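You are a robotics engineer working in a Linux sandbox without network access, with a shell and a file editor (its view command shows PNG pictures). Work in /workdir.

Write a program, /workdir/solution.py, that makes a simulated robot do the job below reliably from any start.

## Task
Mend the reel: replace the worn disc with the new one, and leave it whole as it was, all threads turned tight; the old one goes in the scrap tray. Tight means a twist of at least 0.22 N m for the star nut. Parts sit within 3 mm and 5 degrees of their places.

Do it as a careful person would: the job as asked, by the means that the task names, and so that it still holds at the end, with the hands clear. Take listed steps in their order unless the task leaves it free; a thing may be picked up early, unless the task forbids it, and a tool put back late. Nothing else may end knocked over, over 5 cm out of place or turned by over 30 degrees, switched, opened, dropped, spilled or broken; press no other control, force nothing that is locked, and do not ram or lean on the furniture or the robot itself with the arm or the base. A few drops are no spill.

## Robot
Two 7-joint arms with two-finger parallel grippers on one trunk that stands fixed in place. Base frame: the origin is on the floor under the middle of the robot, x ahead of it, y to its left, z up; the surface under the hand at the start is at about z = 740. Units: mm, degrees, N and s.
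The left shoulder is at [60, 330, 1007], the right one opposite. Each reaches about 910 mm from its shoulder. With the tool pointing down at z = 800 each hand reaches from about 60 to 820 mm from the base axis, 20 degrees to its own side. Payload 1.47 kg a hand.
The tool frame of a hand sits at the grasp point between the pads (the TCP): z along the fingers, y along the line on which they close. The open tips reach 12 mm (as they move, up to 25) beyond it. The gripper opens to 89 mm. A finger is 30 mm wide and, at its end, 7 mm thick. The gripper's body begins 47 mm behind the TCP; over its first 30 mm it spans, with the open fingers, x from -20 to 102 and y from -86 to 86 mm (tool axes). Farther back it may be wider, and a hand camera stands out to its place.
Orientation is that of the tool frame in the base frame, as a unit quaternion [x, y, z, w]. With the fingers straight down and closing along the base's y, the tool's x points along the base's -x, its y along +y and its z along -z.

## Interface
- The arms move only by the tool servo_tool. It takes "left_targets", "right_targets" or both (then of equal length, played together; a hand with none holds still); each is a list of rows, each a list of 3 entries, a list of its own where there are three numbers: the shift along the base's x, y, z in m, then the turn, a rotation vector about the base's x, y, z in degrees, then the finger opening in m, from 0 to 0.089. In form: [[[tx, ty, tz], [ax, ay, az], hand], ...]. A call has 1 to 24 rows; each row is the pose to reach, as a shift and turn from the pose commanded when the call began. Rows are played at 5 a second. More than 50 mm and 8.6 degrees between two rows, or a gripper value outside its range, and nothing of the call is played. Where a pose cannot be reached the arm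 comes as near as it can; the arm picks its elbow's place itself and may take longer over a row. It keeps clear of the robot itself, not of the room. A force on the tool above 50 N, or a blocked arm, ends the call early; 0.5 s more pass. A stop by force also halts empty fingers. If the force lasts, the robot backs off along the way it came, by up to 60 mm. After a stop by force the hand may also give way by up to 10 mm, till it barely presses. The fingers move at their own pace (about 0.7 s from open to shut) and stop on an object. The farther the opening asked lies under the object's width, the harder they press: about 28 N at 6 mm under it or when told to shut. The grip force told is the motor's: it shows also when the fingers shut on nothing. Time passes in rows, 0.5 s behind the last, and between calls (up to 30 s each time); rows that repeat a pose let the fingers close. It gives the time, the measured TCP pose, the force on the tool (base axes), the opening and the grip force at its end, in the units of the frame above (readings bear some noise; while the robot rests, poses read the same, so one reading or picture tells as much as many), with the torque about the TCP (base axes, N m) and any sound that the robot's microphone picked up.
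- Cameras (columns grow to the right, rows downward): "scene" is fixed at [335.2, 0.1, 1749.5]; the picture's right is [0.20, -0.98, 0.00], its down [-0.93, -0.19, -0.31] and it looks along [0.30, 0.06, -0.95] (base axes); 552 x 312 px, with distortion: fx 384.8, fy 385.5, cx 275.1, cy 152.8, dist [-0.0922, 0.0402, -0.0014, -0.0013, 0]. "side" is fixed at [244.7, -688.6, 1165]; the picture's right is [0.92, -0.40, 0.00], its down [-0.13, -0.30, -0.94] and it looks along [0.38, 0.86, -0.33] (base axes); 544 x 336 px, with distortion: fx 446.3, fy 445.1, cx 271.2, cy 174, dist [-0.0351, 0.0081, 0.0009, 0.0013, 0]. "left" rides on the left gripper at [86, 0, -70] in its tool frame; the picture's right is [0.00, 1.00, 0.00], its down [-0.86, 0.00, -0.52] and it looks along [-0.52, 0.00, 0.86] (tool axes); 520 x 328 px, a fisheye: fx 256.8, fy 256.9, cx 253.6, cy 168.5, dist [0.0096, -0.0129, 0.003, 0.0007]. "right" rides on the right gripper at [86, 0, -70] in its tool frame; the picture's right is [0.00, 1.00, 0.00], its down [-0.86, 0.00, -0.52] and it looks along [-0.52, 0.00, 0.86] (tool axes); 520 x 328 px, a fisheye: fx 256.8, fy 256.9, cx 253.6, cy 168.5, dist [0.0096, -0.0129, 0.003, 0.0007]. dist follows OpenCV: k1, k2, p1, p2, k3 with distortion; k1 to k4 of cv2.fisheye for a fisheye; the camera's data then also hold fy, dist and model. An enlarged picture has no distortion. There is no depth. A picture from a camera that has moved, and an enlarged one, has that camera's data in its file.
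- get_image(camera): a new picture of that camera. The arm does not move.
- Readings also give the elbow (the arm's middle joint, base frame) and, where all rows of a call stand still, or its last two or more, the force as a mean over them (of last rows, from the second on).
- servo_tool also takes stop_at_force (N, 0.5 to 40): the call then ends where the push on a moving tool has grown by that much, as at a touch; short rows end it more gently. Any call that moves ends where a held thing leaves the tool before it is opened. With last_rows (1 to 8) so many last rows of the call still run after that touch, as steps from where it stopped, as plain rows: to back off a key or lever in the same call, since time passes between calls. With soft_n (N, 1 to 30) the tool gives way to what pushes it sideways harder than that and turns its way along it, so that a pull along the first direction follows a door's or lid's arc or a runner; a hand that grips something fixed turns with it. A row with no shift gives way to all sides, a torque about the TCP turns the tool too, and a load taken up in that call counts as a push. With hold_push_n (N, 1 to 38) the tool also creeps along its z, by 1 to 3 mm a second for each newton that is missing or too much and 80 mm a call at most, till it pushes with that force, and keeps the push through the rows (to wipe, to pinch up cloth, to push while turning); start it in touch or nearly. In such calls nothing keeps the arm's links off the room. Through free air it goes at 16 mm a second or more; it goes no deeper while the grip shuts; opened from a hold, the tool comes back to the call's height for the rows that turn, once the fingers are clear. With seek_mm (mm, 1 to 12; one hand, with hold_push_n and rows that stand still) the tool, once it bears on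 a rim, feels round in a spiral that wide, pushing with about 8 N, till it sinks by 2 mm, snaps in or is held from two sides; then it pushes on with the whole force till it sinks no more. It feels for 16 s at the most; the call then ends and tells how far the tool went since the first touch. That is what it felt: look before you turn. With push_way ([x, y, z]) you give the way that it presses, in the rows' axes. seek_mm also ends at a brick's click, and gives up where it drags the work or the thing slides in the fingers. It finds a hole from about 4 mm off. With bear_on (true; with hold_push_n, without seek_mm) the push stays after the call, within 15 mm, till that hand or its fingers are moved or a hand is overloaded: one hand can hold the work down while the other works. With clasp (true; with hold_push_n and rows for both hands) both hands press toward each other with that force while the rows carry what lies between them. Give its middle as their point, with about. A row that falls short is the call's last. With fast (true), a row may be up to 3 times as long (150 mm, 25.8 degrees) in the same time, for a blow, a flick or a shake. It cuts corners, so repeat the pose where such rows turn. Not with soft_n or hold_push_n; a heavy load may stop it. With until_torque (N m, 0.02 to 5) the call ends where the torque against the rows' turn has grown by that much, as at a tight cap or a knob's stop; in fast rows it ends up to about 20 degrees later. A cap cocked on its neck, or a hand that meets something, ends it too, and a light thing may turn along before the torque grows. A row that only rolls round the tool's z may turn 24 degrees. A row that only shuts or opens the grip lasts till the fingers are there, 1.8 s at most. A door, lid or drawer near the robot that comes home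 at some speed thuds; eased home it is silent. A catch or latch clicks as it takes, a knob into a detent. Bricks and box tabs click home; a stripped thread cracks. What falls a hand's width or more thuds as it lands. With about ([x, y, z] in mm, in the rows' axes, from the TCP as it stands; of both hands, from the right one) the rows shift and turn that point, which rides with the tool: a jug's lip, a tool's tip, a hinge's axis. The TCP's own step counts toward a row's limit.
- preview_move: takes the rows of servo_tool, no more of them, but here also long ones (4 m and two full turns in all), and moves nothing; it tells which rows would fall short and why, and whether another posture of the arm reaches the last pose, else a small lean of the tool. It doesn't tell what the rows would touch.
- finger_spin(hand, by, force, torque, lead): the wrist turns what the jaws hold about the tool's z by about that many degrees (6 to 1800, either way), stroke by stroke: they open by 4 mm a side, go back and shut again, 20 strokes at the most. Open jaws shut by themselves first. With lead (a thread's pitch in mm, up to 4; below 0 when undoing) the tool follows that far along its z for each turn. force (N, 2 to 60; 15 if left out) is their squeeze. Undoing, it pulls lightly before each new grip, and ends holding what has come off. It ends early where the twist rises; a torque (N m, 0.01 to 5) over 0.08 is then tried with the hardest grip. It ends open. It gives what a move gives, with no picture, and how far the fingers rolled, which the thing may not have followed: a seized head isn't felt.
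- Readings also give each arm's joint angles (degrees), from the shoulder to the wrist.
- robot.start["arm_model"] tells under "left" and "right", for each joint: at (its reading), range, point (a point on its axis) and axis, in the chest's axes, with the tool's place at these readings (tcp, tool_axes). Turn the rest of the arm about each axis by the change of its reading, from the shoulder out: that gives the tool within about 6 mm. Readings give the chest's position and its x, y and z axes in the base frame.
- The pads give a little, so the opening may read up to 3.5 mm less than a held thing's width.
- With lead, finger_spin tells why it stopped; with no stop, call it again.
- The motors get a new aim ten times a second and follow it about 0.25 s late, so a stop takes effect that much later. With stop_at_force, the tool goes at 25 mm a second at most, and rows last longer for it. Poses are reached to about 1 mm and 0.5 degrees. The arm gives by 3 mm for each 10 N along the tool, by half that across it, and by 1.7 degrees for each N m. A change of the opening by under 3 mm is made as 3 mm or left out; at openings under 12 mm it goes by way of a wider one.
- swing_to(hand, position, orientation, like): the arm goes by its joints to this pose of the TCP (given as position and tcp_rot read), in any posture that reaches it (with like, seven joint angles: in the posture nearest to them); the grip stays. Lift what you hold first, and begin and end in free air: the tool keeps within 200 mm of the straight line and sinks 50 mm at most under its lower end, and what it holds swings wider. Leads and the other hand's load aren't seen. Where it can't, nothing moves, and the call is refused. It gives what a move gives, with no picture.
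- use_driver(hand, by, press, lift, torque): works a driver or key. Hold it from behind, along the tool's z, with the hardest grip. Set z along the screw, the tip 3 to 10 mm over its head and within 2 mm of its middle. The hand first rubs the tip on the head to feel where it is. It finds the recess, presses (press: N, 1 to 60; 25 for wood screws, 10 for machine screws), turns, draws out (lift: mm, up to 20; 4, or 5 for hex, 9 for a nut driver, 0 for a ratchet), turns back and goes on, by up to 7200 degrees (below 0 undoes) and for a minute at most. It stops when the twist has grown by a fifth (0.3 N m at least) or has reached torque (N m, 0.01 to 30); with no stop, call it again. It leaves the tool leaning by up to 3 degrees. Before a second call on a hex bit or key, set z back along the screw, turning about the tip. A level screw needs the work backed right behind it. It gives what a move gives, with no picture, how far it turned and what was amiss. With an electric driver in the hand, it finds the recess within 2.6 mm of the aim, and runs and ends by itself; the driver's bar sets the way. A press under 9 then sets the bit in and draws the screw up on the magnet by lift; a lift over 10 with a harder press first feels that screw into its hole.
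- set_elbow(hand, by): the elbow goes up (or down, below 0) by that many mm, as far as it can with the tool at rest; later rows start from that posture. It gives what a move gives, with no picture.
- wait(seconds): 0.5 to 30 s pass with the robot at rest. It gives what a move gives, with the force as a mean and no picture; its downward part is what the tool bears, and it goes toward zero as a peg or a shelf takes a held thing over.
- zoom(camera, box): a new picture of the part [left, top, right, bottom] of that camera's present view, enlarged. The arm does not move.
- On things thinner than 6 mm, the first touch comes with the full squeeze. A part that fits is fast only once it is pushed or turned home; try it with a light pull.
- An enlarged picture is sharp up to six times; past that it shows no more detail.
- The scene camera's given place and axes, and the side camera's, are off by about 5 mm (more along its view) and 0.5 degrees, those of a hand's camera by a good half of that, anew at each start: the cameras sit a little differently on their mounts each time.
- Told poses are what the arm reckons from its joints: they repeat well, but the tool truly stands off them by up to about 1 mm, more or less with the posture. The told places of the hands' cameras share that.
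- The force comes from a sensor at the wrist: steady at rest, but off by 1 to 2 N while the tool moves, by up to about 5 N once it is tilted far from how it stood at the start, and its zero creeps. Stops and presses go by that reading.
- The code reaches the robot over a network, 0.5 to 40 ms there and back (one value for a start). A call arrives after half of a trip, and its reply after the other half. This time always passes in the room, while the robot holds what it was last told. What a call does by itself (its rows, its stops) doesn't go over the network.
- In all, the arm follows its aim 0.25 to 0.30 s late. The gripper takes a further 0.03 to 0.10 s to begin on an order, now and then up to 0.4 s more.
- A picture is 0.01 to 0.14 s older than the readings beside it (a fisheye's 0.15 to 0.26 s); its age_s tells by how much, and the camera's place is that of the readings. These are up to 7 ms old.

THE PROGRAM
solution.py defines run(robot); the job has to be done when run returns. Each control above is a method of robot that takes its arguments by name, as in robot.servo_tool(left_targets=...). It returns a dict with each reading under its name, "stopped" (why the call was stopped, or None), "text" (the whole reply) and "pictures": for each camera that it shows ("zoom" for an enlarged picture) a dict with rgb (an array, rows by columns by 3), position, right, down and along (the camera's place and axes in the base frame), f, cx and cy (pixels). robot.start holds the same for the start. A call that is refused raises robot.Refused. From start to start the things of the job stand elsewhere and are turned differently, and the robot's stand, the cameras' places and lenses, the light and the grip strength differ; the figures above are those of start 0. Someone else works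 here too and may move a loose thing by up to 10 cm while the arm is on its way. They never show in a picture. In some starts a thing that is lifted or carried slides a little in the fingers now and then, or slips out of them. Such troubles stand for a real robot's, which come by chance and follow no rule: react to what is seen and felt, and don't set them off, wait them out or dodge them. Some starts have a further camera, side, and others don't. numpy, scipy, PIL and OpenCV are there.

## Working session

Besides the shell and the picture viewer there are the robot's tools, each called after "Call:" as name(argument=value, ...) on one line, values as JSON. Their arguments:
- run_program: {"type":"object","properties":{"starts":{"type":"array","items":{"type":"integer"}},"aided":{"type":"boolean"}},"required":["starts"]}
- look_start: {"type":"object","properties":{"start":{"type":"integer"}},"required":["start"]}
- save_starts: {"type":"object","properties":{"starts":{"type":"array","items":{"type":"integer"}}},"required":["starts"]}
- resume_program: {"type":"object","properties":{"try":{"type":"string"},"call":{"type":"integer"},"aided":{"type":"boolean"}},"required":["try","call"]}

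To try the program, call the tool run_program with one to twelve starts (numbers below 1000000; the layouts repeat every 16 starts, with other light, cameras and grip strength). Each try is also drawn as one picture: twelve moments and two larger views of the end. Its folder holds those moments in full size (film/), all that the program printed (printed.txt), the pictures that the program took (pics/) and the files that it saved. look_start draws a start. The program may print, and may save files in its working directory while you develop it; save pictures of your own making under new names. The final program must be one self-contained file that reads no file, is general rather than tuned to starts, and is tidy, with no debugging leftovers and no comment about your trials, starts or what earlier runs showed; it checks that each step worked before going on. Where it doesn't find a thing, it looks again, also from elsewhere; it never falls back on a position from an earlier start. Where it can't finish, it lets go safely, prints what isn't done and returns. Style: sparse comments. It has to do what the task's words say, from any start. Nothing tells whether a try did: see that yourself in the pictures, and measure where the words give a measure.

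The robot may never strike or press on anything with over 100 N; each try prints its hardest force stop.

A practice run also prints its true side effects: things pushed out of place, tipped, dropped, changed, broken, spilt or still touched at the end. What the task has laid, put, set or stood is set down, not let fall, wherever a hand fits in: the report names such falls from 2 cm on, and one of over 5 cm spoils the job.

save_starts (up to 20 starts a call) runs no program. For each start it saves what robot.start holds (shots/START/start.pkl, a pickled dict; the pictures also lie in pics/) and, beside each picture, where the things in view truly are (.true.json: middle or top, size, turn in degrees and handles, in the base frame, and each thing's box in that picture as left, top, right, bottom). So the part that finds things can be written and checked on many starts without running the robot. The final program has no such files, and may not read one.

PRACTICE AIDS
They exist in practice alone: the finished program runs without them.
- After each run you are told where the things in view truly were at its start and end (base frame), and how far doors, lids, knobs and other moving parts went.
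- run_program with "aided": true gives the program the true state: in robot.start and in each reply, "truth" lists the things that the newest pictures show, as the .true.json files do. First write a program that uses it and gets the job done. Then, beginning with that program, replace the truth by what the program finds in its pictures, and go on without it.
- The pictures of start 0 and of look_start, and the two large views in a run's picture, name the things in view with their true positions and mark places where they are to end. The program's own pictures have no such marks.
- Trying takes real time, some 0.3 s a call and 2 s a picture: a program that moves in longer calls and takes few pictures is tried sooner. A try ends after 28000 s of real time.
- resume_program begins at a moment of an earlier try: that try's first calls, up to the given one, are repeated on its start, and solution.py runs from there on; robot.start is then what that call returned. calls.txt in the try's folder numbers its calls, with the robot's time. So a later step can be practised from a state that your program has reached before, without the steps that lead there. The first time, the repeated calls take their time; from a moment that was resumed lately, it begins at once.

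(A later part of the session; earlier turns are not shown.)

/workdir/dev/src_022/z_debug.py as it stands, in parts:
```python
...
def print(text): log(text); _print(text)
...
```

```bash
cd /workdir && sed -n 1000,1510p solution.py
```

```text
        for other, found in self.last.items():
            if other is not part and not found.mounted:
                room = np.minimum(room, Chart.distance(found.place) - other.extent)
                way = Chart.distance(found.place) + apart(found.place, self.axis) - reach
                in_way += np.clip(other.extent + part.extent - way, 0, 60)
        if self.tray is not None:
            room = np.minimum(room, Chart.distance(self.tray) - 80)
        room = np.minimum(np.minimum(room - part.extent, self.card_gap - 80), reach - 105)
        for arm in arms:
            room[abs(Chart.distance(arm.shoulder) - 500) > 160] = -1
        tcp = Chart.points(self.bench - 25) - holder.hang(yaw, tilt)
        wrist = tcp - (HAND + RUN_IN) * attitude(yaw, tilt).apply(UP) - holder.shoulder
        room[~holder.reaches(tcp, yaw, tilt) | (np.hypot(wrist[..., 0], wrist[..., 1]) < 350)] = -1
        cost = (reach + 0.3 * np.max([Chart.distance(arm.shoulder) for arm in arms], axis=0)
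                + 30 * np.maximum(40 - room, 0) + 2 * in_way)
        cell = np.unravel_index(np.argmin(np.where(room > 15, cost, np.inf)), cost.shape)
        if room[cell] <= 15:
            raise Missed(f"no room on the bench for the {part.name}")
        return np.array([*Chart.XY[cell], self.bench])

    # ------------------------------------------------------------ looking

    def outlooks(self):
        """Wide views from one place after another."""
        for spot in OUTLOOKS:
            arm = self.nearest(spot)
            self.hover(arm, spot, 60 * arm.sign, height=270)
            yield arm, arm.view()

    def survey(self):
        first = [arm.view(arm.lens) for arm in self.arms]
        for views in itertools.chain([first], ([view] for _, view in self.outlooks())):
            reels = []
            for view in views:
                chart = Chart(view, self.bench + 5)
                self.bare, self.paper = self.bare | chart.bare, self.paper | chart.masks["paper"]
                reels += Chart(view, self.bench + 68).reels()
                self.see_tray(view)
            card = Chart.grown(Chart.share(self.paper & ~self.bare, 10) > 0.6, 30, -30) & ~self.bare
            self.card_gap = Chart.signed_distance(Chart.grown(card, -25, 25))
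            for spot, _ in sorted(reels, key=lambda reel: -reel[1])[:2]:
                if Chart.at(self.card_gap, spot) > 20 and self.measure_reel(spot):
                    discs = [disc for view in views for disc in self.candidates(NEW_DISC, view)]
                    if discs:
                        mark, _ = max(discs, key=lambda disc: disc[1])
                        self.last[NEW_DISC] = Sighting(mark - NEW_DISC.middle, np.eye(3))
                    return True
        raise Hopeless("the reel is not in sight")

    def see_tray(self, view):
        trays = Chart(view, self.bench + 16).trays()
        if trays:
            self.tray, self.tray_yaw = trays[0]
        return bool(trays)

    def calibrate(self, arm, part, place, height):
        """Look at a part from two opposite sides: the mean is its place, the rest the camera's error."""
        seen = []
        arm.lens_error = np.zeros(3)
        for yaw in (270, 90):
            self.hover(arm, place, yaw * arm.sign, height=height)
            view = arm.close_up(place + part.height * UP, part.extent + 18)
            found, _, score = fit_level(view, part, place, 9, depth=10)
            if score < SURE:
                raise Missed(f"lost sight of the {part.name}")
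            seen.append((found + part.height * UP, view.origin))
        top = (seen[0][0][2] + seen[1][0][2]) / 2
        faces = [origin + (face - origin) * (top - origin[2]) / (face - origin)[2] for face, origin in seen]
        if apart(*faces) > 16:
            raise Missed(f"the {part.name} has moved")
        place = np.array([*np.mean(faces, axis=0)[:2], place[2]])
        arm.lens_error = arm.rotation.inv().apply(place + part.height * UP - faces[1])
        arm.calibrated = True
        return place

    def measure_reel(self, spot):
        arm = self.main = self.nearest(spot)
        place = np.array([*spot, self.bench + NUT.seat])
        self.hover(arm, spot, height=230, opening=60)
        found, _, score = fit_level(arm.close_up(place, 65), NUT, place, 33, depth=10)
        if score < SURE:
            return False
        self.axis = self.calibrate(arm, NUT, np.append(found[:2], place[2]), 190)[:2]
        error = self.nut_top() - (self.bench + NUT.seat + NUT.height)
        if abs(error) > 12:
            raise Missed("the top of the reel is not where it was seen")
        self.bench += error
        arm.lens_error += arm.rotation.inv().apply(error * UP)
        self.hover(arm, self.axis, height=190, opening=60)
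        _, self.crank_yaw, score = fit_on_axis(arm.close_up(self.seat(CRANK), 85), CRANK, self.seat(CRANK), 0)
        for part in (NUT, COLLAR, CRANK, SPOOL, WORN_DISC):
            self.last[part] = self.seated(part)
        return True

    def nut_top(self):
        """Height of the nut's top, by touch."""
        arm, tips = self.main, tip_reach(0)
        top = self.bench + NUT.seat + NUT.height
        self.hover(arm, self.axis, opening=0)
        if arm.lower(top + tips + 4) > 2:
            arm.move(z=arm.pose[2] + 3)
        arm.lower(top + tips - 14, step=1, force=3)
        top = arm.position[2] - tips - 0.5
        self.rise(arm)
        return top

    def see_mounted(self, part, yaw):
        self.hover(self.main, self.axis, yaw, opening=part.width + SPREAD)
        seat = self.seat(part)
        rise = SPINDLE_TOP - part.seat
        view = self.main.close_up(seat + (rise / 2 + part.height) * UP, part.extent + 12 + rise / 4)
        height, yaw, score = fit_on_axis(view, part, seat, rise)
        return Sighting(seat + height * UP, turned(yaw), True) if score > SURE - 0.09 else None

    def see_level(self, arm, part, near, span=15):
        """The part, if it stands upright about where it is expected."""
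        view = arm.close_up(near.place, part.extent + span + 12)
        place, yaw, score = fit_level(view, part, near.place, span, near.yaw, min(30, part.period))
        return Sighting(place, turned(yaw)) if score > SURE else None

    def candidates(self, part, view):
        """Where a wide view may show a part's mark, with a score: its colour, on the bench, near where it last was."""
        chart = Chart(view, self.bench + min(part.mark[2], 12))
        bonus = 0.3 * Chart.share(self.bare, 10) - Chart.distance(view.origin) / (view.origin[2] - chart.z) / 6
        if part in self.last:
            bonus -= Chart.distance(self.last[part].place) / 1000
        for other, found in self.last.items():
            if other is not part:
                bonus -= 0.4 * chart.cover(found.points(other))
        bonus -= (chart.cover_box(*self.blocks()["rod"]) | ~Chart.grown(chart.seen, -6)
                  | ~Chart.grown(self.bare, 100, -110) | (self.card_gap < 0))
        return [(np.append(spot, chart.z), score) for spot, score in chart.spots(part, bonus)]

    def see_all_round(self, part, place, turn):
        """Look at a part from three sides, to tell how it lies."""
        arm, views = self.looker(place), []
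        middle = place + turn @ part.edges[:, :3].mean(0)
        for yaw in sorted((60, 180, 300), reverse=abs(arm.pose[3]) > 180):
            self.hover(arm, middle, arm.sign * yaw)
            views.append(arm.close_up(middle, part.extent + 25))
        _, score, place, turn = fit_all_round(views, part, place + turn @ part.mark, self.bench)
        if score < SURE - 0.05:
            return None
        if turn[2, 2] < 0 and not part.period:
            place, turn = part.flipped(place, turn)
        mounted = apart(place + turn @ part.middle, self.axis) < 7 and turn[2, 2] > 0.9
        if mounted or turn[2, 2] > 0.99:
            place, turn = place + turn @ part.middle - part.middle, turned(heading(turn[:, 0]))
            if abs(place[2] - self.support(place)) < 3.5:
                place[2] = self.support(place)
        return Sighting(place, turn, mounted)

    def see_anyhow(self, arm, part, marks, span=11):
        """The part, however it lies, if its mark appears near one of these points."""
        outlook = arm.pose.copy()
        for mark in marks:
            self.hover(arm, outlook, outlook[3], height=outlook[2] - self.bench)
            view = arm.close_up(mark, 1.4 * part.extent + span + 10)
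            _, score, place, turn = view.search(part, mark, span, self.bench)[0]
            if score < (SURE - 0.12 if part is CRANK else SURE):
                continue
            found = None
            if not part.period and abs(turn[2, 2]) > 0.99 and apart(place, self.axis) > 100:
                place = view.at_height(place + turn @ part.middle, self.support(place) + part.middle[2]) - part.middle
                self.hover(self.looker(place), place)
                found = self.see_level(self.looker(place), part, Sighting(place, np.eye(3)))
            found = found or self.see_all_round(part, place, turn)
            if found:
                return found
        return None

    def see_around(self, arm, part, view=None):
        return self.see_anyhow(arm, part, [mark for mark, _ in self.candidates(part, view or arm.view())])

    def sightings(self, part):
        near = self.last.get(part)
        if near and apart(near.place, self.axis) > 25:
            arm = self.looker(near.place)
            self.hover(arm, near.place, opening=part.width + SPREAD)
            if near.upright:
                yield self.see_level(arm, part, near)
            yield self.see_around(arm, part)
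        for yaw in self.yaws(self.main, self.crank_yaw, 180):
            yield self.see_mounted(part, yaw)
            yield self.see_around(self.main, part)
        if near and part in self.fallen:
            for yaw in (180, 60, 300):
                arm = self.looker(near.place)
                self.hover(arm, near.place, arm.sign * yaw, height=260)
                yield self.see_around(arm, part)
                if not part.period:     # on the reel's base, colour may not give it away
                    self.hover(self.main, self.axis, self.main.sign * yaw)
                    yield self.see_anyhow(self.main, part, [np.append(self.axis, self.bench + 28)], 50)
        for arm, view in self.outlooks():
            yield self.see_around(arm, part, view)

    def locate(self, part):
        found = next(filter(None, itertools.chain(self.sightings(part), self.sightings(part))), None)
        if found is None:
            raise Hopeless(f"the {part.name} is not in sight")
        self.last[part] = found
        return found

    # ------------------------------------------------------------ handling

    def pick(self, part, found, favourite):
        """Lift a loose part, upright in the favoured hand if that can be."""
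        looker = self.looker(found.place)
        if apart(looker.pose, found.place) > 80:
            self.hover(looker, found.place)
        room = self.room(looker.view(), part)
        if part is CRANK and found.turn[2, 2] < -0.8:
            self.drag(part, found, room, np.outer([-34, 34], unit(found.turn[:, 1] * [1, 1, 0])))
            raise Missed("the crank lay upside down, and had to be rolled onto its side")
        grasps = self.upright_grasps if found.upright else self.any_grasps
        grasp = self.plan(list(grasps(part, found, favourite)), room)
        if grasp is None or sum(apart(spot, grasp.tcp) < 25 for spot, _ in self.tried) > 1:
            self.drag(part, found, room, 22 * turned(np.arange(0, 360, 15))[:, :, 0])
            raise Missed(f"no hand could get at the {part.name} where it lay")
        arm = grasp.arm
        self.tried.append((grasp.tcp, grasp.yaw))
        if found.upright and not arm.calibrated:
            self.calibrate(arm, part, found.place, TRAVEL)
        self.approach(grasp, grasp.span + SPREAD)
        if found.upright:
            again = self.see_level(arm, part, found, 9)
            if again is None or apart(again.place, found.place) > 6:
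                raise Missed(f"the {part.name} has been moved")
            if grasp.plain:
                arm.move([*again.place[:2], arm.pose[2] - 10], yaw=grasp.yaw + wrap(again.yaw - found.yaw, 60), rest=1)
                found = again
        if arm.lower(grasp.tcp[2], way=grasp.way) > 2.5:
            raise Missed(f"the fingers met something beside the {part.name}")
        arm.grip(part, grasp.span)
        self.tried.clear()
        arm.hold(part, found.place, found.turn)
        arm.first_sight = arm.sight_held()[0] if grasp.plain and arm is self.main else None
        self.rise(arm)
        return arm

    def drag(self, part, found, room, shifts):
        """Draw a part along by whichever of these shifts has most room, the shut fingertips bearing on its top."""
        points, middle = found.points(part), found.place + found.turn @ part.middle
        top = points[points[:, 2] > points[:, 2].max() - 2][::6]
        options = []
        for arm, tilt, point in itertools.product(self.arms, (0, -18, 18), [*top, top.mean(0)]):
            for yaw in self.yaws(arm, 0, 30):
                tcp = point + 4 * UP - attitude(yaw, tilt).apply(tip_reach(0) * UP)
                options.append(Grasp(apart(point, middle), arm, yaw, tilt, tcp, 0))
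        self.tried.clear()
        press = self.plan(options, room)
        if press is None:
            raise Hopeless(f"the {part.name} lies out of reach")

        def clearance(shift):
            path = np.linspace(middle, middle + shift, 4)[1:]
            gaps = [outside for outside, height in self.solids(path) if self.bench + height > points[:, 2].min() + 3]
            return np.min([*gaps, Chart.at(self.card_gap, path) - 40], axis=0).sum()
        shift = max(shifts, key=clearance)
        self.approach(press, 0)
        press.arm.lower(press.tcp[2] + 4, way=press.way)
        press.arm.lower(press.tcp[2] - 12, step=1.5, force=3)
        press.arm.move(press.arm.pose[:3] + shift, step=2, hold_push_n=3, push_way=[0, 0, -1])
        self.last[part] = Sighting(middle + shift, UNKNOWN)

    def set_down(self, arm, place, yaw, tilt):
        part, tcp = arm.part, place - arm.hang(yaw, tilt)
        grasp = Grasp(0, arm, yaw, tilt, tcp + 12 * UP, arm.span)
        self.approach(grasp)
        if arm.lower(grasp.tcp[2], step=5, way=grasp.way) > 3:
            self.bare = self.bare & (Chart.distance(place) > 30)
            arm.grasp += arm.rotation.inv().apply((tcp[2] - arm.position[2]) * UP)
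            raise Missed(f"the {part.name} met something early, or hangs lower than it did")
        arm.lower(place[2], step=1.5, force=3)
        self.last[part] = Sighting(place, arm.held_turn(yaw, tilt))
        self.fallen.discard(part)
        arm.release()
        self.rise(arm)

    def park(self, arm):
        """Set down what a hand holds, as level as the hand can tilt, or else facing so that it can be righted."""
        by_faces = abs(arm.part_turn[1, 2]) > 0.7
        tilt = 0 if by_faces else np.clip(arm.level, *TILT_RANGE)
        if by_faces or arm.level < tilt - 25:
            yaw = min(self.yaws(arm, 0, 10),
                      key=lambda yaw: abs(wrap(heading(-arm.held_turn(yaw, tilt)[:, 2]) - 100 * arm.sign)))
        else:
            yaw = arm.sign * 90 if tilt > 28 or arm.part is NUT else arm.pose[3]
        self.set_down(arm, self.free_spot(arm, yaw, tilt), yaw, tilt)

    def fetch(self, part, found):
        """Take a part upright in the main hand, or else move it to where that can be done."""
        arm = self.pick(part, found, self.main)
        if arm.first_sight is None:
            self.park(arm)
        return arm.part is not None

    def grip_mounted(self, part, found):
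        """Take hold of a part on the spindle; a disc lies so deep that only a tilted hand gets round it."""
        arm = self.main
        rise = found.place[2] - self.seat(part)[2]
        place = self.seat(part) + (rise if rise > SEATED else 0) * UP
        yaw = self.grip_yaws(arm, part, found.yaw)[0] if part.period else self.reel_yaw()
        tilt = 26 if part in (NEW_DISC, WORN_DISC) else 0
        tcp = place - attitude(yaw, tilt).apply(grasp_of(part, tilt)) - (1.5 if tilt else 0) * UP
        self.hover(arm, tcp, yaw, tilt, opening=part.width + SPREAD)
        if arm.lower(tcp[2]) > 3:
            raise Missed(f"the fingers met something on the way to the {part.name}")
        arm.grip(part, part.width)
        return place

    def take_off(self, part, found):
        arm, place = self.main, self.grip_mounted(part, found)
        if part is NUT:
            place = self.unscrew(place)
        arm.hold(part, place, turned(arm.pose[3] if part is NUT else found.yaw))
        self.last[part] = Sighting(place, UNKNOWN)
        self.rise(arm)
        return arm

    def over_spindle(self, yaw):
        """Bring the held part's bore just over the spindle, and see that it still sits in the fingers as it did."""
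        arm, part = self.main, self.main.part
        self.hover(arm, self.axis - arm.hang(yaw, 0)[:2], yaw)
        sight, score = arm.sight_held()
        x, z, tilt, _ = sight - arm.first_sight
        if score < SURE - 0.1 or abs(tilt) > 8 or abs(x + z) > 4:
            raise Missed(f"the {part.name} has shifted in the fingers")

    def push_home(self, underside):
        """Slide the held part down the spindle, feeling for the bore wherever it catches."""
        arm = self.main
        hang = attitude(*arm.pose[3:]).apply(arm.grasp)[2]
        deepest = -np.inf if arm.pose[4] > 10 else self.bench + SPINDLE_TOP - PALM
        goal = max(underside - hang, deepest)
        for _ in range(3):
            arm.lower(goal - 2, force=5)
            if arm.position[2] < goal + 3.2:
                break
            arm.move(rest=1, hold_push_n=5, seek_mm=4, push_way=[0, 0, -1])
        if arm.position[2] + hang > max(self.bench + SPINDLE_TOP - 8, underside + 3.2):
            raise Missed(f"the {arm.part.name} does not go onto the spindle")
        self.last[arm.part] = self.seated(arm.part)
        self.fallen.discard(arm.part)

    # ------------------------------------------------------------ the nut

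    def regrip(self, way, underside):
        """Take the nut anew, with as much of the wrist's travel ahead as its lobes allow."""
        arm = self.main
        arm.move(opening=NUT.width + SPREAD)
        if arm.joints[1] > 25 and abs(arm.joints[2]) > 50:
            arm.raise_elbow()
        back = 60 * ((WRIST + way * arm.wrist) // 60)
        arm.move(yaw=arm.pose[3] - way * back, roll=23)
        arm.move([*self.axis, underside + NUT.hold + tip_reach(NUT.width)])
        arm.grip(NUT, NUT.width)

    def unscrew(self, place):
        """Turn the gripped nut until it lifts; where its underside then is."""
        arm, seat = self.main, self.seat(NUT)[2]
        underside = place[2]
        for _ in range(14):
            by = WRIST - arm.wrist
            arm.move(yaw=arm.pose[3] + by, roll=23)
            underside += PITCH * by / 360
            if underside > seat + NUT_TRAVEL:
                underside = seat + NUT_TRAVEL
                hang, start = arm.pose[2] - underside, arm.pose[2]
                if arm.move(z=start + 9, step=1.5, stop_at_force=6):
                    return np.array([*self.axis, arm.pose[2] - hang])
                arm.move(z=start)
            self.regrip(1, underside)
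        raise Missed("the star nut does not come off")

    def screw(self, underside):
        """Turn the gripped nut down until it bears the full twist."""
        arm, seat = self.main, self.seat(NUT)[2]
        for _ in range(16):
            if arm.wrist + WRIST < 70:
                self.regrip(-1, underside)
            rise, yaw = underside - seat, arm.pose[3]
            arm.move(z=arm.pose[2] - (1.5 if rise > NUT_TRAVEL - 1.5 else 0.4))
            free = arm.move(yaw=yaw - (arm.wrist + WRIST), roll=23 if rise > 1.5 else 13, until_torque=0.1)
            underside = max(seat, underside - PITCH * (yaw - arm.pose[3]) / 360)
            if not free and self.tighten(underside):
                return
        raise Missed("the star nut does not draw tight")

    def tighten(self, underside):
        """Turn in small steps, reading the torque that each one takes; False if it does not build up."""
        arm = self.main
        if arm.wrist + WRIST < 70:
            self.regrip(-1, underside)
        twists, width = [0.0, 0.0], arm.width
        for count in range(16):
            arm.move(yaw=arm.pose[3] - 4)
            twists.append(arm.reading("moment")[2])
            twist, yielding = np.mean(twists[-3:]), arm.width > width + 1
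            if twist > (TIGHT + 0.05 if yielding else TWIST):
                return True
            if yielding or count > 5 and twist < 0.08:
                break
        return False

    # ------------------------------------------------------------ the steps

    def strip(self, part):
        found = self.locate(part)
        if found.upright and found.place[2] < self.bench + 3:
            return True
        self.park(self.take_off(part, found) if found.mounted else self.pick(part, found, self.main))
        return False

    def scrap(self):
        if self.tray is None and not any(self.see_tray(view) for _, view in self.outlooks()):
            raise Hopeless("the scrap tray is not in sight")
        found = self.locate(WORN_DISC)
        if found.mounted:
            arm = self.take_off(WORN_DISC, found)
        elif (found.upright and WORN_DISC not in self.fallen
              and Chart(self.looker(found.place).view(), self.bench + TRAY_FLOOR).in_tray(found.place)):
            return True
        else:
            arm = self.pick(WORN_DISC, found, self.nearest(self.tray))
        for _ in range(3):
            place = np.array([*self.tray, self.bench + TRAY_FLOOR + 1])
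            options = [Grasp(abs(tilt - arm.level), arm, yaw, tilt, place - arm.hang(yaw, tilt) + UP, arm.span)
                       for yaw in self.yaws(arm, 0, 10) for tilt in arm.level + np.array([0, -6, 6, -12, 12])
                       if TILT_RANGE[0] < tilt < 42]
            grasp = self.plan(options, lambda points: np.full(len(points), np.inf))
            if grasp is None or abs(arm.part_turn[1, 2]) > 0.3:
                self.park(arm)
                return False
            self.hover(arm, grasp.tcp - RUN_IN * grasp.way, grasp.yaw, grasp.tilt)
            view = arm.view()
            if not (self.see_tray(view) or Chart(view, self.bench + TRAY_FLOOR).in_tray(place)):
                break
            if apart(self.tray, place) < 10:
                self.tried.append((grasp.tcp, grasp.yaw))
                self.set_down(arm, place - UP, grasp.yaw, grasp.tilt)
                return False
        self.tray = None
        raise Missed("lost sight of the scrap tray")

    def mount(self, part):
        arm, seat = self.main, self.seat(part)
        found = self.locate(part)
        if found.mounted:
            askew = wrap(self.crank_yaw - found.yaw) if part is CRANK else 0
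            if found.place[2] - seat[2] < SEATED and abs(askew) < 2 and part not in self.fallen:
                return True
            arm.hold(part, self.grip_mounted(part, found), found.turn)
            if part in self.fallen:
                arm.move(z=arm.pose[2] + 8)
            arm.move(yaw=np.clip(arm.sign * (arm.pose[3] + askew), 40, 320) * arm.sign)
        elif self.fetch(part, found):
            yaw = self.reel_yaw()
            if part is CRANK:
                yaw = self.crank_yaw - heading(arm.held_turn(0, 0)[:, 0])
            self.over_spindle(arm.sign * (arm.sign * yaw % 360))
        else:
            return False
        self.push_home(seat[2])
        arm.release()
        self.rise(arm)
        return False

    def fasten(self):
        arm, seat = self.main, self.seat(NUT)[2]
        found = self.locate(NUT)
        if found.mounted:
            underside = self.grip_mounted(NUT, found)[2]
        elif self.fetch(NUT, found):
            underside = seat + NUT_TRAVEL
            self.over_spindle(self.reel_yaw())
            self.push_home(underside)
            arm.part = None
        else:
            return False
        self.screw(underside)
        arm.release()
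        proud = self.nut_top() - seat - NUT.height
        if proud > 2:
            self.take_off(NUT, self.locate(NUT))
            raise Missed(f"the star nut jammed {proud:.0f} mm above its seat")
        return True


def grasp_of(part, tilt):
    """Where a part's origin is to lie in the tool frame; tilted fingers take it near their low corner."""
    slope = abs(np.sin(np.radians(tilt)))
    from_corner = min(15, 3.5 / max(slope, 0.01))
    contact = np.array([(from_corner - 15) * np.sign(tilt), 0, tip_reach(part.width)])
    return contact - attitude(0, tilt).inv().apply(UP) * (part.hold + from_corner * slope - 0.5 * (tilt != 0))


def run(robot):
    job = Job(robot)
    steps = list(job.steps())
    while steps and job.persist(steps[0][1]):
        steps.pop(0)

    def stand_clear():
        for arm in job.arms:
            job.withdraw(arm)
        return True
    job.persist(stand_clear)
    print("Not done: " + "; ".join(name for name, _ in steps) if steps else "The reel is mended.")
```

Call:
run_program(starts=[200,201,202,203,204,205,206,207,208,209,210,211])

```text
start 200: the program ran to its end; ended at 499 s after 317 calls; force stops 0; side effects: none; picture: runs/029_start200/film.png
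truly, at the start (base frame, mm): new disc middle [408.0, 42.0, 744.0], turned 70.0 degrees; reel spool middle [590.0, 50.0, 802.0], turned -90.0 degrees; reel crank middle [590.0, 36.0, 835.0], turned -90.0 degrees; spring collar middle [590.0, 50.0, 836.0], turned -90.0 degrees; star nut middle [590.0, 50.0, 847.0], turned -90.0 degrees; worn disc middle [590.0, 50.0, 780.0], turned -90.0 degrees; scrap tray top [634.0, -238.0, 744.0], turned -122.0 degrees
truly, at the end (base frame, mm): new disc middle [590.0, 50.0, 780.0], turned 74.0 degrees; reel spool middle [590.0, 50.0, 802.0], turned -91.0 degrees; reel crank middle [590.0, 37.0, 835.0], turned -89.0 degrees; spring collar middle [590.0, 50.0, 836.0], turned -92.0 degrees; star nut middle [590.0, 50.0, 847.0], turned 175.0 degrees; worn disc middle [632.0, -240.0, 748.0], turned -69.0 degrees; scrap tray top [634.0, -238.0, 744.0], turned -122.0 degrees; scrap tray middle [634.0, -238.0, 752.0], turned -122.0 degrees
Trying again: the star nut slipped out of the fingers
The reel is mended.

start 201: the program ran to its end; ended at 469 s after 292 calls; force stops 0; side effects: none; picture: runs/029_start201/film.png
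truly, at the start (base frame, mm): new disc middle [477.0, -2.0, 744.0], turned 33.0 degrees; reel spool middle [590.0, 50.0, 802.0], turned -90.0 degrees; reel crank middle [590.0, 36.0, 835.0], turned -90.0 degrees; spring collar middle [590.0, 50.0, 836.0], turned -90.0 degrees; star nut middle [590.0, 50.0, 847.0], turned -90.0 degrees; worn disc middle [590.0, 50.0, 780.0], turned -90.0 degrees; scrap tray top [574.0, -191.0, 744.0], turned 66.0 degrees; scrap tray middle [574.0, -191.0, 752.0], turned 66.0 degrees
truly, at the end (base frame, mm): new disc middle [590.0, 50.0, 780.0], turned 16.0 degrees; reel spool middle [590.0, 50.0, 802.0], turned -90.0 degrees; reel crank middle [590.0, 37.0, 835.0], turned -90.0 degrees; spring collar middle [590.0, 50.0, 836.0], turned -91.0 degrees; star nut middle [590.0, 50.0, 847.0], turned 173.0 degrees; worn disc middle [572.0, -188.0, 748.0], turned -90.0 degrees; scrap tray top [574.0, -191.0, 744.0], turned 66.0 degrees; scrap tray middle [574.0, -191.0, 752.0], turned 66.0 degrees
The reel is mended.

start 202: the program ran to its end; ended at 436 s after 281 calls; force stops 0; side effects: none; picture: runs/029_start202/film.png
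truly, at the start (base frame, mm): new disc middle [501.0, -183.0, 744.0], turned -138.0 degrees; reel spool middle [590.0, 100.0, 802.0], turned -90.0 degrees; reel crank middle [590.0, 86.0, 835.0], turned -90.0 degrees; spring collar middle [590.0, 100.0, 836.0], turned -90.0 degrees; star nut middle [590.0, 100.0, 847.0], turned -90.0 degrees; worn disc middle [590.0, 100.0, 780.0], turned -90.0 degrees; scrap tray top [691.0, -177.0, 744.0], turned -56.0 degrees; scrap tray middle [691.0, -177.0, 752.0], turned -56.0 degrees
truly, at the end (base frame, mm): new disc middle [590.0, 100.0, 780.0], turned -134.0 degrees; reel spool middle [590.0, 100.0, 802.0], turned -90.0 degrees; reel crank middle [590.0, 87.0, 835.0], turned -91.0 degrees; spring collar middle [590.0, 101.0, 836.0], turned -91.0 degrees; star nut middle [590.0, 100.0, 847.0], turned 171.0 degrees; worn disc middle [684.0, -185.0, 748.0], turned -60.0 degrees; scrap tray top [689.0, -178.0, 744.0], turned -57.0 degrees
The reel is mended.

start 203: the program ran to its end; ended at 249 s after 76 calls; force stops 0; side effects: none; picture: runs/029_start203/film.png
truly, at the start (base frame, mm): new disc middle [770.0, -57.0, 744.0], turned -179.0 degrees; reel spool middle [690.0, 150.0, 802.0], turned -90.0 degrees; reel crank middle [690.0, 136.0, 835.0], turned -90.0 degrees; spring collar middle [690.0, 150.0, 836.0], turned -90.0 degrees; star nut middle [690.0, 150.0, 847.0], turned -90.0 degrees; scrap tray top [612.0, -79.0, 744.0], turned -61.0 degrees; scrap tray middle [612.0, -79.0, 752.0], turned -61.0 degrees
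truly, at the end (base frame, mm): new disc middle [770.0, -57.0, 744.0], turned -179.0 degrees; reel spool middle [690.0, 150.0, 802.0], turned -90.0 degrees; reel crank middle [690.0, 136.0, 835.0], turned -90.0 degrees; spring collar middle [690.0, 150.0, 836.0], turned -90.0 degrees; star nut middle [690.0, 150.0, 847.0], turned -90.0 degrees; scrap tray top [612.0, -79.0, 744.0], turned -61.0 degrees
Trying again: lost sight of the star nut
Trying again: lost sight of the star nut
Trying again: lost sight of the star nut
Trying again: lost sight of the star nut
Trying again: lost sight of the star nut
Trying again: lost sight of the star nut
Trying again: lost sight of the star nut
Trying again: lost sight of the star nut
Trying again: lost sight of the star nut
Trying again: lost sight of the star nut
Trying again: lost sight of the star nut
Trying again: lost sight of the star nut
Trying again: lost sight of the star nut
Trying again: lost sight of the star nut
Trying again: lost sight of the star nut
Trying again: lost sight of the star nut
Trying again: lost sight of the star nut
Trying again: lost sight of the star nut
Not done: find the reel; take off the star nut; take off the collar; take off the crank; take off the spool; put the worn disc in the scrap tray; put on the new disc; put on the spool; put on the crank; put on the collar; screw on the star nut and tighten it

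start 204: the program ran to its end; ended at 479 s after 298 calls; force stops 0; side effects: none; picture: runs/029_start204/film.png
truly, at the start (base frame, mm): new disc middle [499.0, 50.0, 744.0], turned 4.0 degrees; reel spool middle [590.0, 50.0, 802.0], turned -90.0 degrees; reel crank middle [590.0, 36.0, 835.0], turned -90.0 degrees; spring collar middle [590.0, 50.0, 836.0], turned -90.0 degrees; star nut middle [590.0, 50.0, 847.0], turned -90.0 degrees; worn disc middle [590.0, 50.0, 780.0], turned -90.0 degrees; scrap tray top [589.0, -188.0, 744.0], turned 143.0 degrees; scrap tray middle [589.0, -188.0, 752.0], turned 143.0 degrees
truly, at the end (base frame, mm): new disc middle [590.0, 50.0, 780.0], turned 5.0 degrees; reel spool middle [590.0, 50.0, 802.0], turned -103.0 degrees; reel crank middle [590.0, 37.0, 835.0], turned -91.0 degrees; spring collar middle [590.0, 50.0, 836.0], turned -87.0 degrees; star nut middle [590.0, 50.0, 847.0], turned 51.0 degrees; worn disc middle [594.0, -188.0, 748.0], turned -91.0 degrees; scrap tray top [589.0, -188.0, 744.0], turned 143.0 degrees; scrap tray middle [589.0, -188.0, 752.0], turned 143.0 degrees
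The reel is mended.

start 205: the program ran to its end; ended at 444 s after 290 calls; force stops 0; side effects: none; picture: runs/029_start205/film.png
truly, at the start (base frame, mm): new disc middle [486.0, 29.0, 744.0], turned 119.0 degrees; reel spool middle [590.0, 150.0, 802.0], turned -90.0 degrees; reel crank middle [590.0, 136.0, 835.0], turned -90.0 degrees; spring collar middle [590.0, 150.0, 836.0], turned -90.0 degrees; star nut middle [590.0, 150.0, 847.0], turned -90.0 degrees; worn disc middle [590.0, 150.0, 780.0], turned -90.0 degrees; scrap tray top [533.0, -116.0, 744.0], turned -170.0 degrees; scrap tray middle [533.0, -116.0, 752.0], turned -170.0 degrees
truly, at the end (base frame, mm): new disc middle [590.0, 150.0, 780.0], turned 120.0 degrees; reel spool middle [590.0, 150.0, 802.0], turned -89.0 degrees; reel crank middle [591.0, 137.0, 835.0], turned -87.0 degrees; spring collar middle [590.0, 150.0, 836.0], turned -88.0 degrees; star nut middle [590.0, 150.0, 847.0], turned 168.0 degrees; worn disc middle [536.0, -122.0, 748.0], turned -92.0 degrees; scrap tray top [533.0, -116.0, 744.0], turned -170.0 degrees
The reel is mended.

start 206: the program ran to its end; ended at 451 s after 280 calls; force stops 0; side effects: none; picture: runs/029_start206/film.png
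truly, at the start (base frame, mm): new disc middle [631.0, 30.0, 744.0], turned 103.0 degrees; reel spool middle [640.0, 200.0, 802.0], turned -90.0 degrees; reel crank middle [640.0, 186.0, 835.0], turned -90.0 degrees; spring collar middle [640.0, 200.0, 836.0], turned -90.0 degrees; star nut middle [640.0, 200.0, 847.0], turned -90.0 degrees; worn disc middle [640.0, 200.0, 780.0], turned -90.0 degrees; scrap tray top [583.0, -89.0, 744.0], turned -114.0 degrees; scrap tray middle [583.0, -89.0, 752.0], turned -114.0 degrees
truly, at the end (base frame, mm): new disc middle [640.0, 200.0, 780.0], turned 106.0 degrees; reel spool middle [640.0, 200.0, 802.0], turned -90.0 degrees; reel crank middle [640.0, 187.0, 835.0], turned -91.0 degrees; spring collar middle [640.0, 201.0, 836.0], turned -91.0 degrees; star nut middle [640.0, 200.0, 847.0], turned 51.0 degrees; worn disc middle [579.0, -89.0, 748.0], turned -91.0 degrees; scrap tray top [583.0, -89.0, 744.0], turned -114.0 degrees
The reel is mended.

start 207: the program ran to its end; ended at 441 s after 283 calls; force stops 0; side effects: none; picture: runs/029_start207/film.png
truly, at the start (base frame, mm): new disc middle [607.0, -1.0, 744.0], turned 146.0 degrees; reel spool middle [640.0, 150.0, 802.0], turned -90.0 degrees; reel crank middle [640.0, 136.0, 835.0], turned -90.0 degrees; spring collar middle [640.0, 150.0, 836.0], turned -90.0 degrees; star nut middle [640.0, 150.0, 847.0], turned -90.0 degrees; scrap tray top [560.0, -146.0, 744.0], turned -57.0 degrees; scrap tray middle [560.0, -146.0, 752.0], turned -57.0 degrees
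truly, at the end (base frame, mm): new disc middle [640.0, 150.0, 780.0], turned 127.0 degrees; reel spool middle [640.0, 150.0, 802.0], turned -90.0 degrees; reel crank middle [640.0, 137.0, 835.0], turned -90.0 degrees; spring collar middle [640.0, 150.0, 836.0], turned -90.0 degrees; star nut middle [640.0, 150.0, 847.0], turned -67.0 degrees; worn disc middle [562.0, -146.0, 748.0], turned -90.0 degrees; scrap tray top [560.0, -146.0, 744.0], turned -57.0 degrees; scrap tray middle [560.0, -146.0, 752.0], turned -57.0 degrees
The reel is mended.

start 208: the program ran to its end; ended at 500 s after 314 calls; force stops 0; side effects: none; picture: runs/029_start208/film.png
truly, at the start (base frame, mm): new disc middle [604.0, -8.0, 744.0], turned 118.0 degrees; reel spool middle [590.0, 150.0, 802.0], turned -90.0 degrees; reel crank middle [590.0, 136.0, 835.0], turned -90.0 degrees; spring collar middle [590.0, 150.0, 836.0], turned -90.0 degrees; star nut middle [590.0, 150.0, 847.0], turned -90.0 degrees; worn disc middle [590.0, 150.0, 780.0], turned -90.0 degrees; scrap tray top [658.0, -153.0, 744.0], turned -81.0 degrees
truly, at the end (base frame, mm): new disc middle [590.0, 150.0, 780.0], turned 146.0 degrees; reel spool middle [590.0, 150.0, 802.0], turned -95.0 degrees; reel crank middle [590.0, 137.0, 835.0], turned -92.0 degrees; spring collar middle [590.0, 150.0, 836.0], turned -69.0 degrees; star nut middle [590.0, 150.0, 847.0], turned 171.0 degrees; worn disc middle [659.0, -153.0, 748.0], turned -89.0 degrees; scrap tray top [658.0, -153.0, 744.0], turned -81.0 degrees
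Trying again: the spool slipped out of the fingers
The reel is mended.

start 209: the program ran to its end; ended at 546 s after 322 calls; force stops 0; side effects: none; picture: runs/029_start209/film.png
truly, at the start (base frame, mm): new disc middle [509.0, -244.0, 744.0], turned 130.0 degrees; reel spool middle [590.0, 50.0, 802.0], turned -90.0 degrees; reel crank middle [590.0, 36.0, 835.0], turned -90.0 degrees; spring collar middle [590.0, 50.0, 836.0], turned -90.0 degrees; star nut middle [590.0, 50.0, 847.0], turned -90.0 degrees; worn disc middle [590.0, 50.0, 780.0], turned -90.0 degrees; scrap tray top [696.0, -198.0, 744.0], turned -88.0 degrees; scrap tray middle [696.0, -198.0, 752.0], turned -88.0 degrees
truly, at the end (base frame, mm): new disc middle [590.0, 50.0, 780.0], turned 138.0 degrees; reel spool middle [590.0, 50.0, 802.0], turned -93.0 degrees; reel crank middle [590.0, 37.0, 835.0], turned -91.0 degrees; spring collar middle [590.0, 51.0, 836.0], turned -91.0 degrees; star nut middle [590.0, 50.0, 847.0], turned 54.0 degrees; worn disc middle [693.0, -199.0, 748.0], turned -39.0 degrees; scrap tray top [696.0, -198.0, 744.0], turned -88.0 degrees
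Trying again: the star nut slipped out of the fingers
The reel is mended.

start 210: the program ran to its end; ended at 486 s after 309 calls; force stops 0; side effects: none; picture: runs/029_start210/film.png
truly, at the start (base frame, mm): new disc middle [646.0, 45.0, 744.0], turned 178.0 degrees; reel spool middle [640.0, 200.0, 802.0], turned -90.0 degrees; reel crank middle [640.0, 186.0, 835.0], turned -90.0 degrees; spring collar middle [640.0, 200.0, 836.0], turned -90.0 degrees; star nut middle [640.0, 200.0, 847.0], turned -90.0 degrees; scrap tray top [653.0, -77.0, 744.0], turned 180.0 degrees; scrap tray middle [653.0, -77.0, 752.0], turned 180.0 degrees
truly, at the end (base frame, mm): new disc middle [640.0, 200.0, 780.0], turned 177.0 degrees; reel spool middle [640.0, 200.0, 802.0], turned -91.0 degrees; reel crank middle [640.0, 187.0, 835.0], turned -91.0 degrees; spring collar middle [640.0, 201.0, 836.0], turned -79.0 degrees; star nut middle [640.0, 200.0, 847.0], turned 173.0 degrees; worn disc middle [646.0, -80.0, 748.0], turned -89.0 degrees; scrap tray top [653.0, -77.0, 744.0], turned 180.0 degrees
Trying again: the crank slipped out of the fingers
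Trying again: the fingers did not close on the crank
The reel is mended.

start 211: the program ran to its end; ended at 440 s after 287 calls; force stops 0; side effects: none; picture: runs/029_start211/film.png
truly, at the start (base frame, mm): new disc middle [545.0, -9.0, 744.0], turned 163.0 degrees; reel spool middle [640.0, 100.0, 802.0], turned -90.0 degrees; reel crank middle [640.0, 86.0, 835.0], turned -90.0 degrees; spring collar middle [640.0, 100.0, 836.0], turned -90.0 degrees; star nut middle [640.0, 100.0, 847.0], turned -90.0 degrees; worn disc middle [640.0, 100.0, 780.0], turned -90.0 degrees; scrap tray top [664.0, -145.0, 744.0], turned 105.0 degrees; scrap tray middle [664.0, -145.0, 752.0], turned 105.0 degrees
truly, at the end (base frame, mm): new disc middle [640.0, 100.0, 780.0], turned 166.0 degrees; reel spool middle [640.0, 100.0, 802.0], turned -85.0 degrees; reel crank middle [640.0, 87.0, 835.0], turned -92.0 degrees; spring collar middle [640.0, 101.0, 836.0], turned -90.0 degrees; star nut middle [640.0, 100.0, 847.0], turned -126.0 degrees; worn disc middle [662.0, -144.0, 748.0], turned -90.0 degrees; scrap tray top [664.0, -145.0, 744.0], turned 105.0 degrees
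The reel is mended.
```

View /workdir/runs/029_start203/film.png

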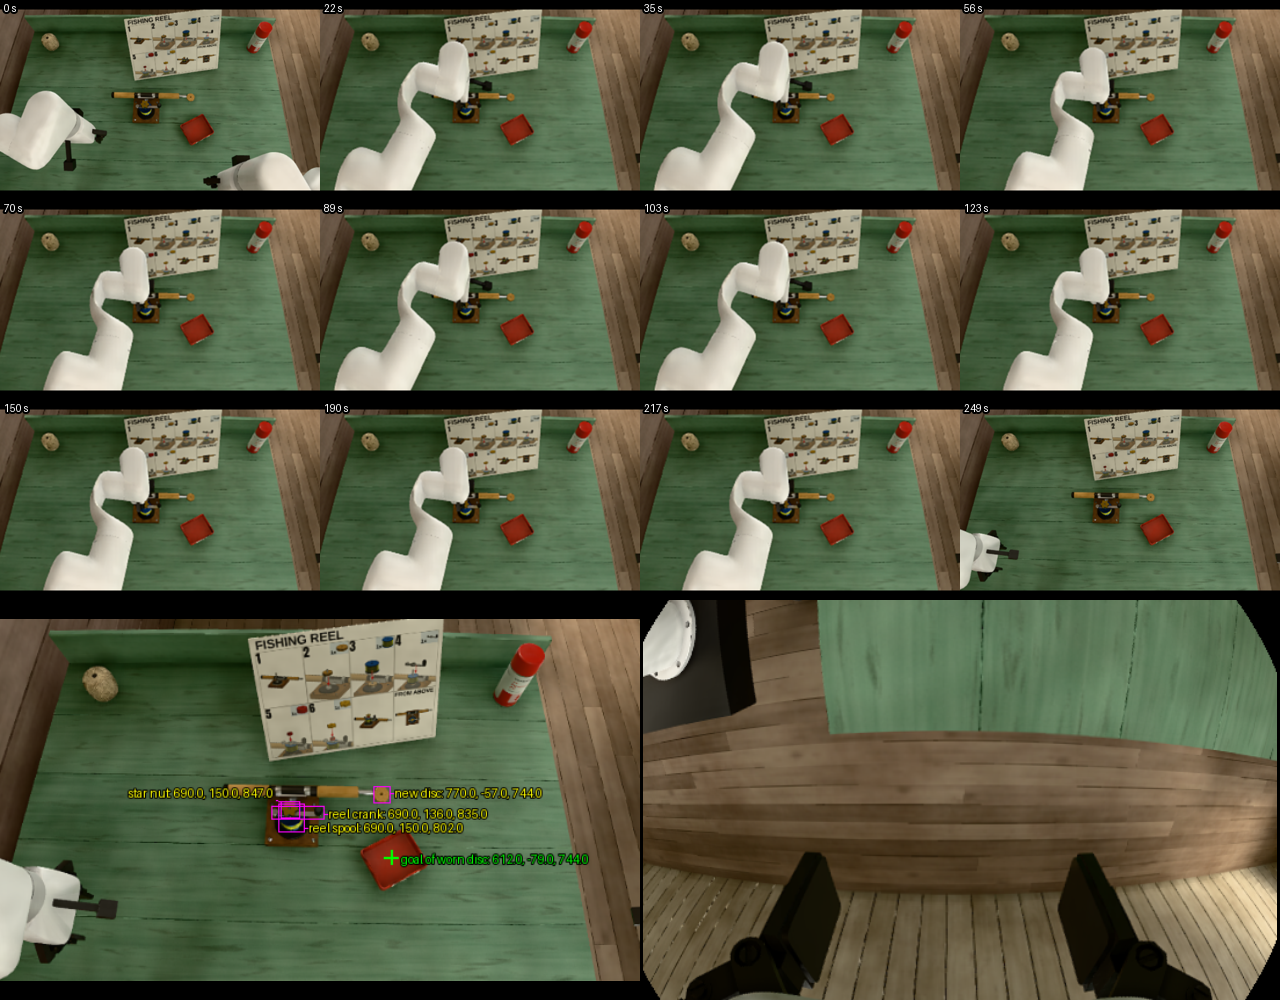

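```bash
cd /workdir; ls runs/029_start203 runs/029_start203/pics | head -60; head -20 runs/029_start203/calls.txt | cut -c1-260; ls dev
```

```text
runs/029_start203:
calls.txt
film
film.png
pics
printed.txt
solution.py

runs/029_start203/pics:
000_left.json
000_left.png
000_right.json
000_right.png
000_scene.json
000_scene.png
000_side.json
000_side.png
006_zoom.json
006_zoom.png
009_zoom.json
009_zoom.png
012_zoom.json
012_zoom.png
015_zoom.json
015_zoom.png
018_zoom.json
018_zoom.png
021_zoom.json
021_zoom.png
024_zoom.json
024_zoom.png
027_zoom.json
027_zoom.png
030_zoom.json
030_zoom.png
033_zoom.json
033_zoom.png
036_zoom.json
036_zoom.png
039_zoom.json
039_zoom.png
042_zoom.json
042_zoom.png
045_zoom.json
045_zoom.png
048_zoom.json
048_zoom.png
051_zoom.json
051_zoom.png
054_zoom.json
054_zoom.png
057_zoom.json
057_zoom.png
059_zoom.json
059_zoom.png
062_zoom.json
062_zoom.png
064_zoom.json
064_zoom.png
067_zoom.json
1 4.1 s servo_tool
2 4.9 s servo_tool
3 7.3 s swing_to
4 8.3 s servo_tool
5 8.3 s zoom
6 15.7 s servo_tool
7 15.7 s zoom
8 21.9 s servo_tool
9 21.9 s zoom
10 29.3 s servo_tool
11 29.4 s zoom
12 35.4 s servo_tool
13 35.5 s zoom
14 42.8 s servo_tool
15 42.8 s zoom
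16 49.1 s servo_tool
17 49.1 s zoom
18 56.4 s servo_tool
19 56.4 s zoom
20 62.5 s servo_tool
base.py
base2.py
build.py
crop.py
dd.py
dragtest.py
drops.py
ed.py
final_022.py
geo.py
inject.py
invert.py
kin.py
lint.py
mont.py
pm.py
rec.sh
res107.py
res60.py
src_022
t1.py
t10.py
t11.py
t12.py
t13.py
t14.py
t15.py
t16.py
t17.py
t2.py
t3.py
t4.py
t5.py
t6.py
t7.py
t8.py
t9.py
u.py
v1.py
v2.py
```

```bash
cd /workdir && cat dev/mont.py; cat dev/u.py; python3 - <<'E'
import cv2, numpy as np, json
fs=['006','009','012','015','054','057','059','062']
ims=[cv2.resize(cv2.imread(f'runs/029_start203/pics/{f}_zoom.png'),(400,400)) for f in fs]
cv2.imwrite('/tmp/m203.png', np.vstack([np.hstack(ims[:4]),np.hstack(ims[4:])]))
print(open('runs/029_start203/pics/009_zoom.json').read())
E
```

```text
import sys, numpy as np
from PIL import Image, ImageDraw
def mont(files,out,cols=2,scale=1.0,label=True):
    ims=[Image.open(f).convert('RGB') for f in files]
    ims=[i.resize((int(i.width*scale),int(i.height*scale)),Image.LANCZOS) for i in ims]
    W=max(i.width for i in ims);H=max(i.height for i in ims)
    M=Image.new('RGB',(W*cols,H*((len(ims)+cols-1)//cols)))
    for k,i in enumerate(ims):
        M.paste(i,((k%cols)*W,(k//cols)*H))
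        if label: ImageDraw.Draw(M).text(((k%cols)*W+2,(k//cols)*H+2),'/'.join(files[k].split('/')[-3::2]),fill=(255,255,0))
    M.save(out)
if __name__=='__main__':
    mont(sys.argv[4:],sys.argv[1],int(sys.argv[2]),float(sys.argv[3]))
import sys,pickle,numpy as np,cv2,json,glob
sys.path.insert(0,'/workdir/dev')
from base2 import project
from PIL import Image
def load(f): return pickle.load(open(f,'rb'))
def loadpng(f):
    d=json.load(open(f[:-4]+'.json')); d={k:(np.array(v) if isinstance(v,list) else v) for k,v in d.items()}
    d['rgb']=np.array(Image.open(f).convert('RGB')); return d
def plane(pic,o,ex,ey,nx,ny,res):
    u,v=np.meshgrid((np.arange(nx)-nx//2)*res,(np.arange(ny)-ny//2)*res)
    P=np.array(o,float)+u[...,None]*np.array(ex)+v[...,None]*np.array(ey)
    uv=project(pic,P.reshape(-1,3)).reshape(ny,nx,2).astype(np.float32)
    return cv2.remap(pic['rgb'],uv[...,0],uv[...,1],cv2.INTER_CUBIC)
def grid(im,res,step):
    im=im.copy(); ny,nx=im.shape[:2]
    for k in range(-40,41):
        x=int(nx//2+k*step/res); y=int(ny//2+k*step/res)
        if 0<=x<nx: im[::3,x]=(255,0,255) if k else (0,255,255)
        if 0<=y<ny: im[y,::3]=(255,0,255) if k else (0,255,255)
    return im
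{"position": [689.1, 248.2, 1000.9], "right": [1.0, -0.0028, 0.0004], "down": [-0.0025, -0.8554, 0.518], "along": [-0.0011, -0.518, -0.8554], "f": 1163.0, "cx": 265.1, "cy": 279.2, "age_s": 0.213}
```

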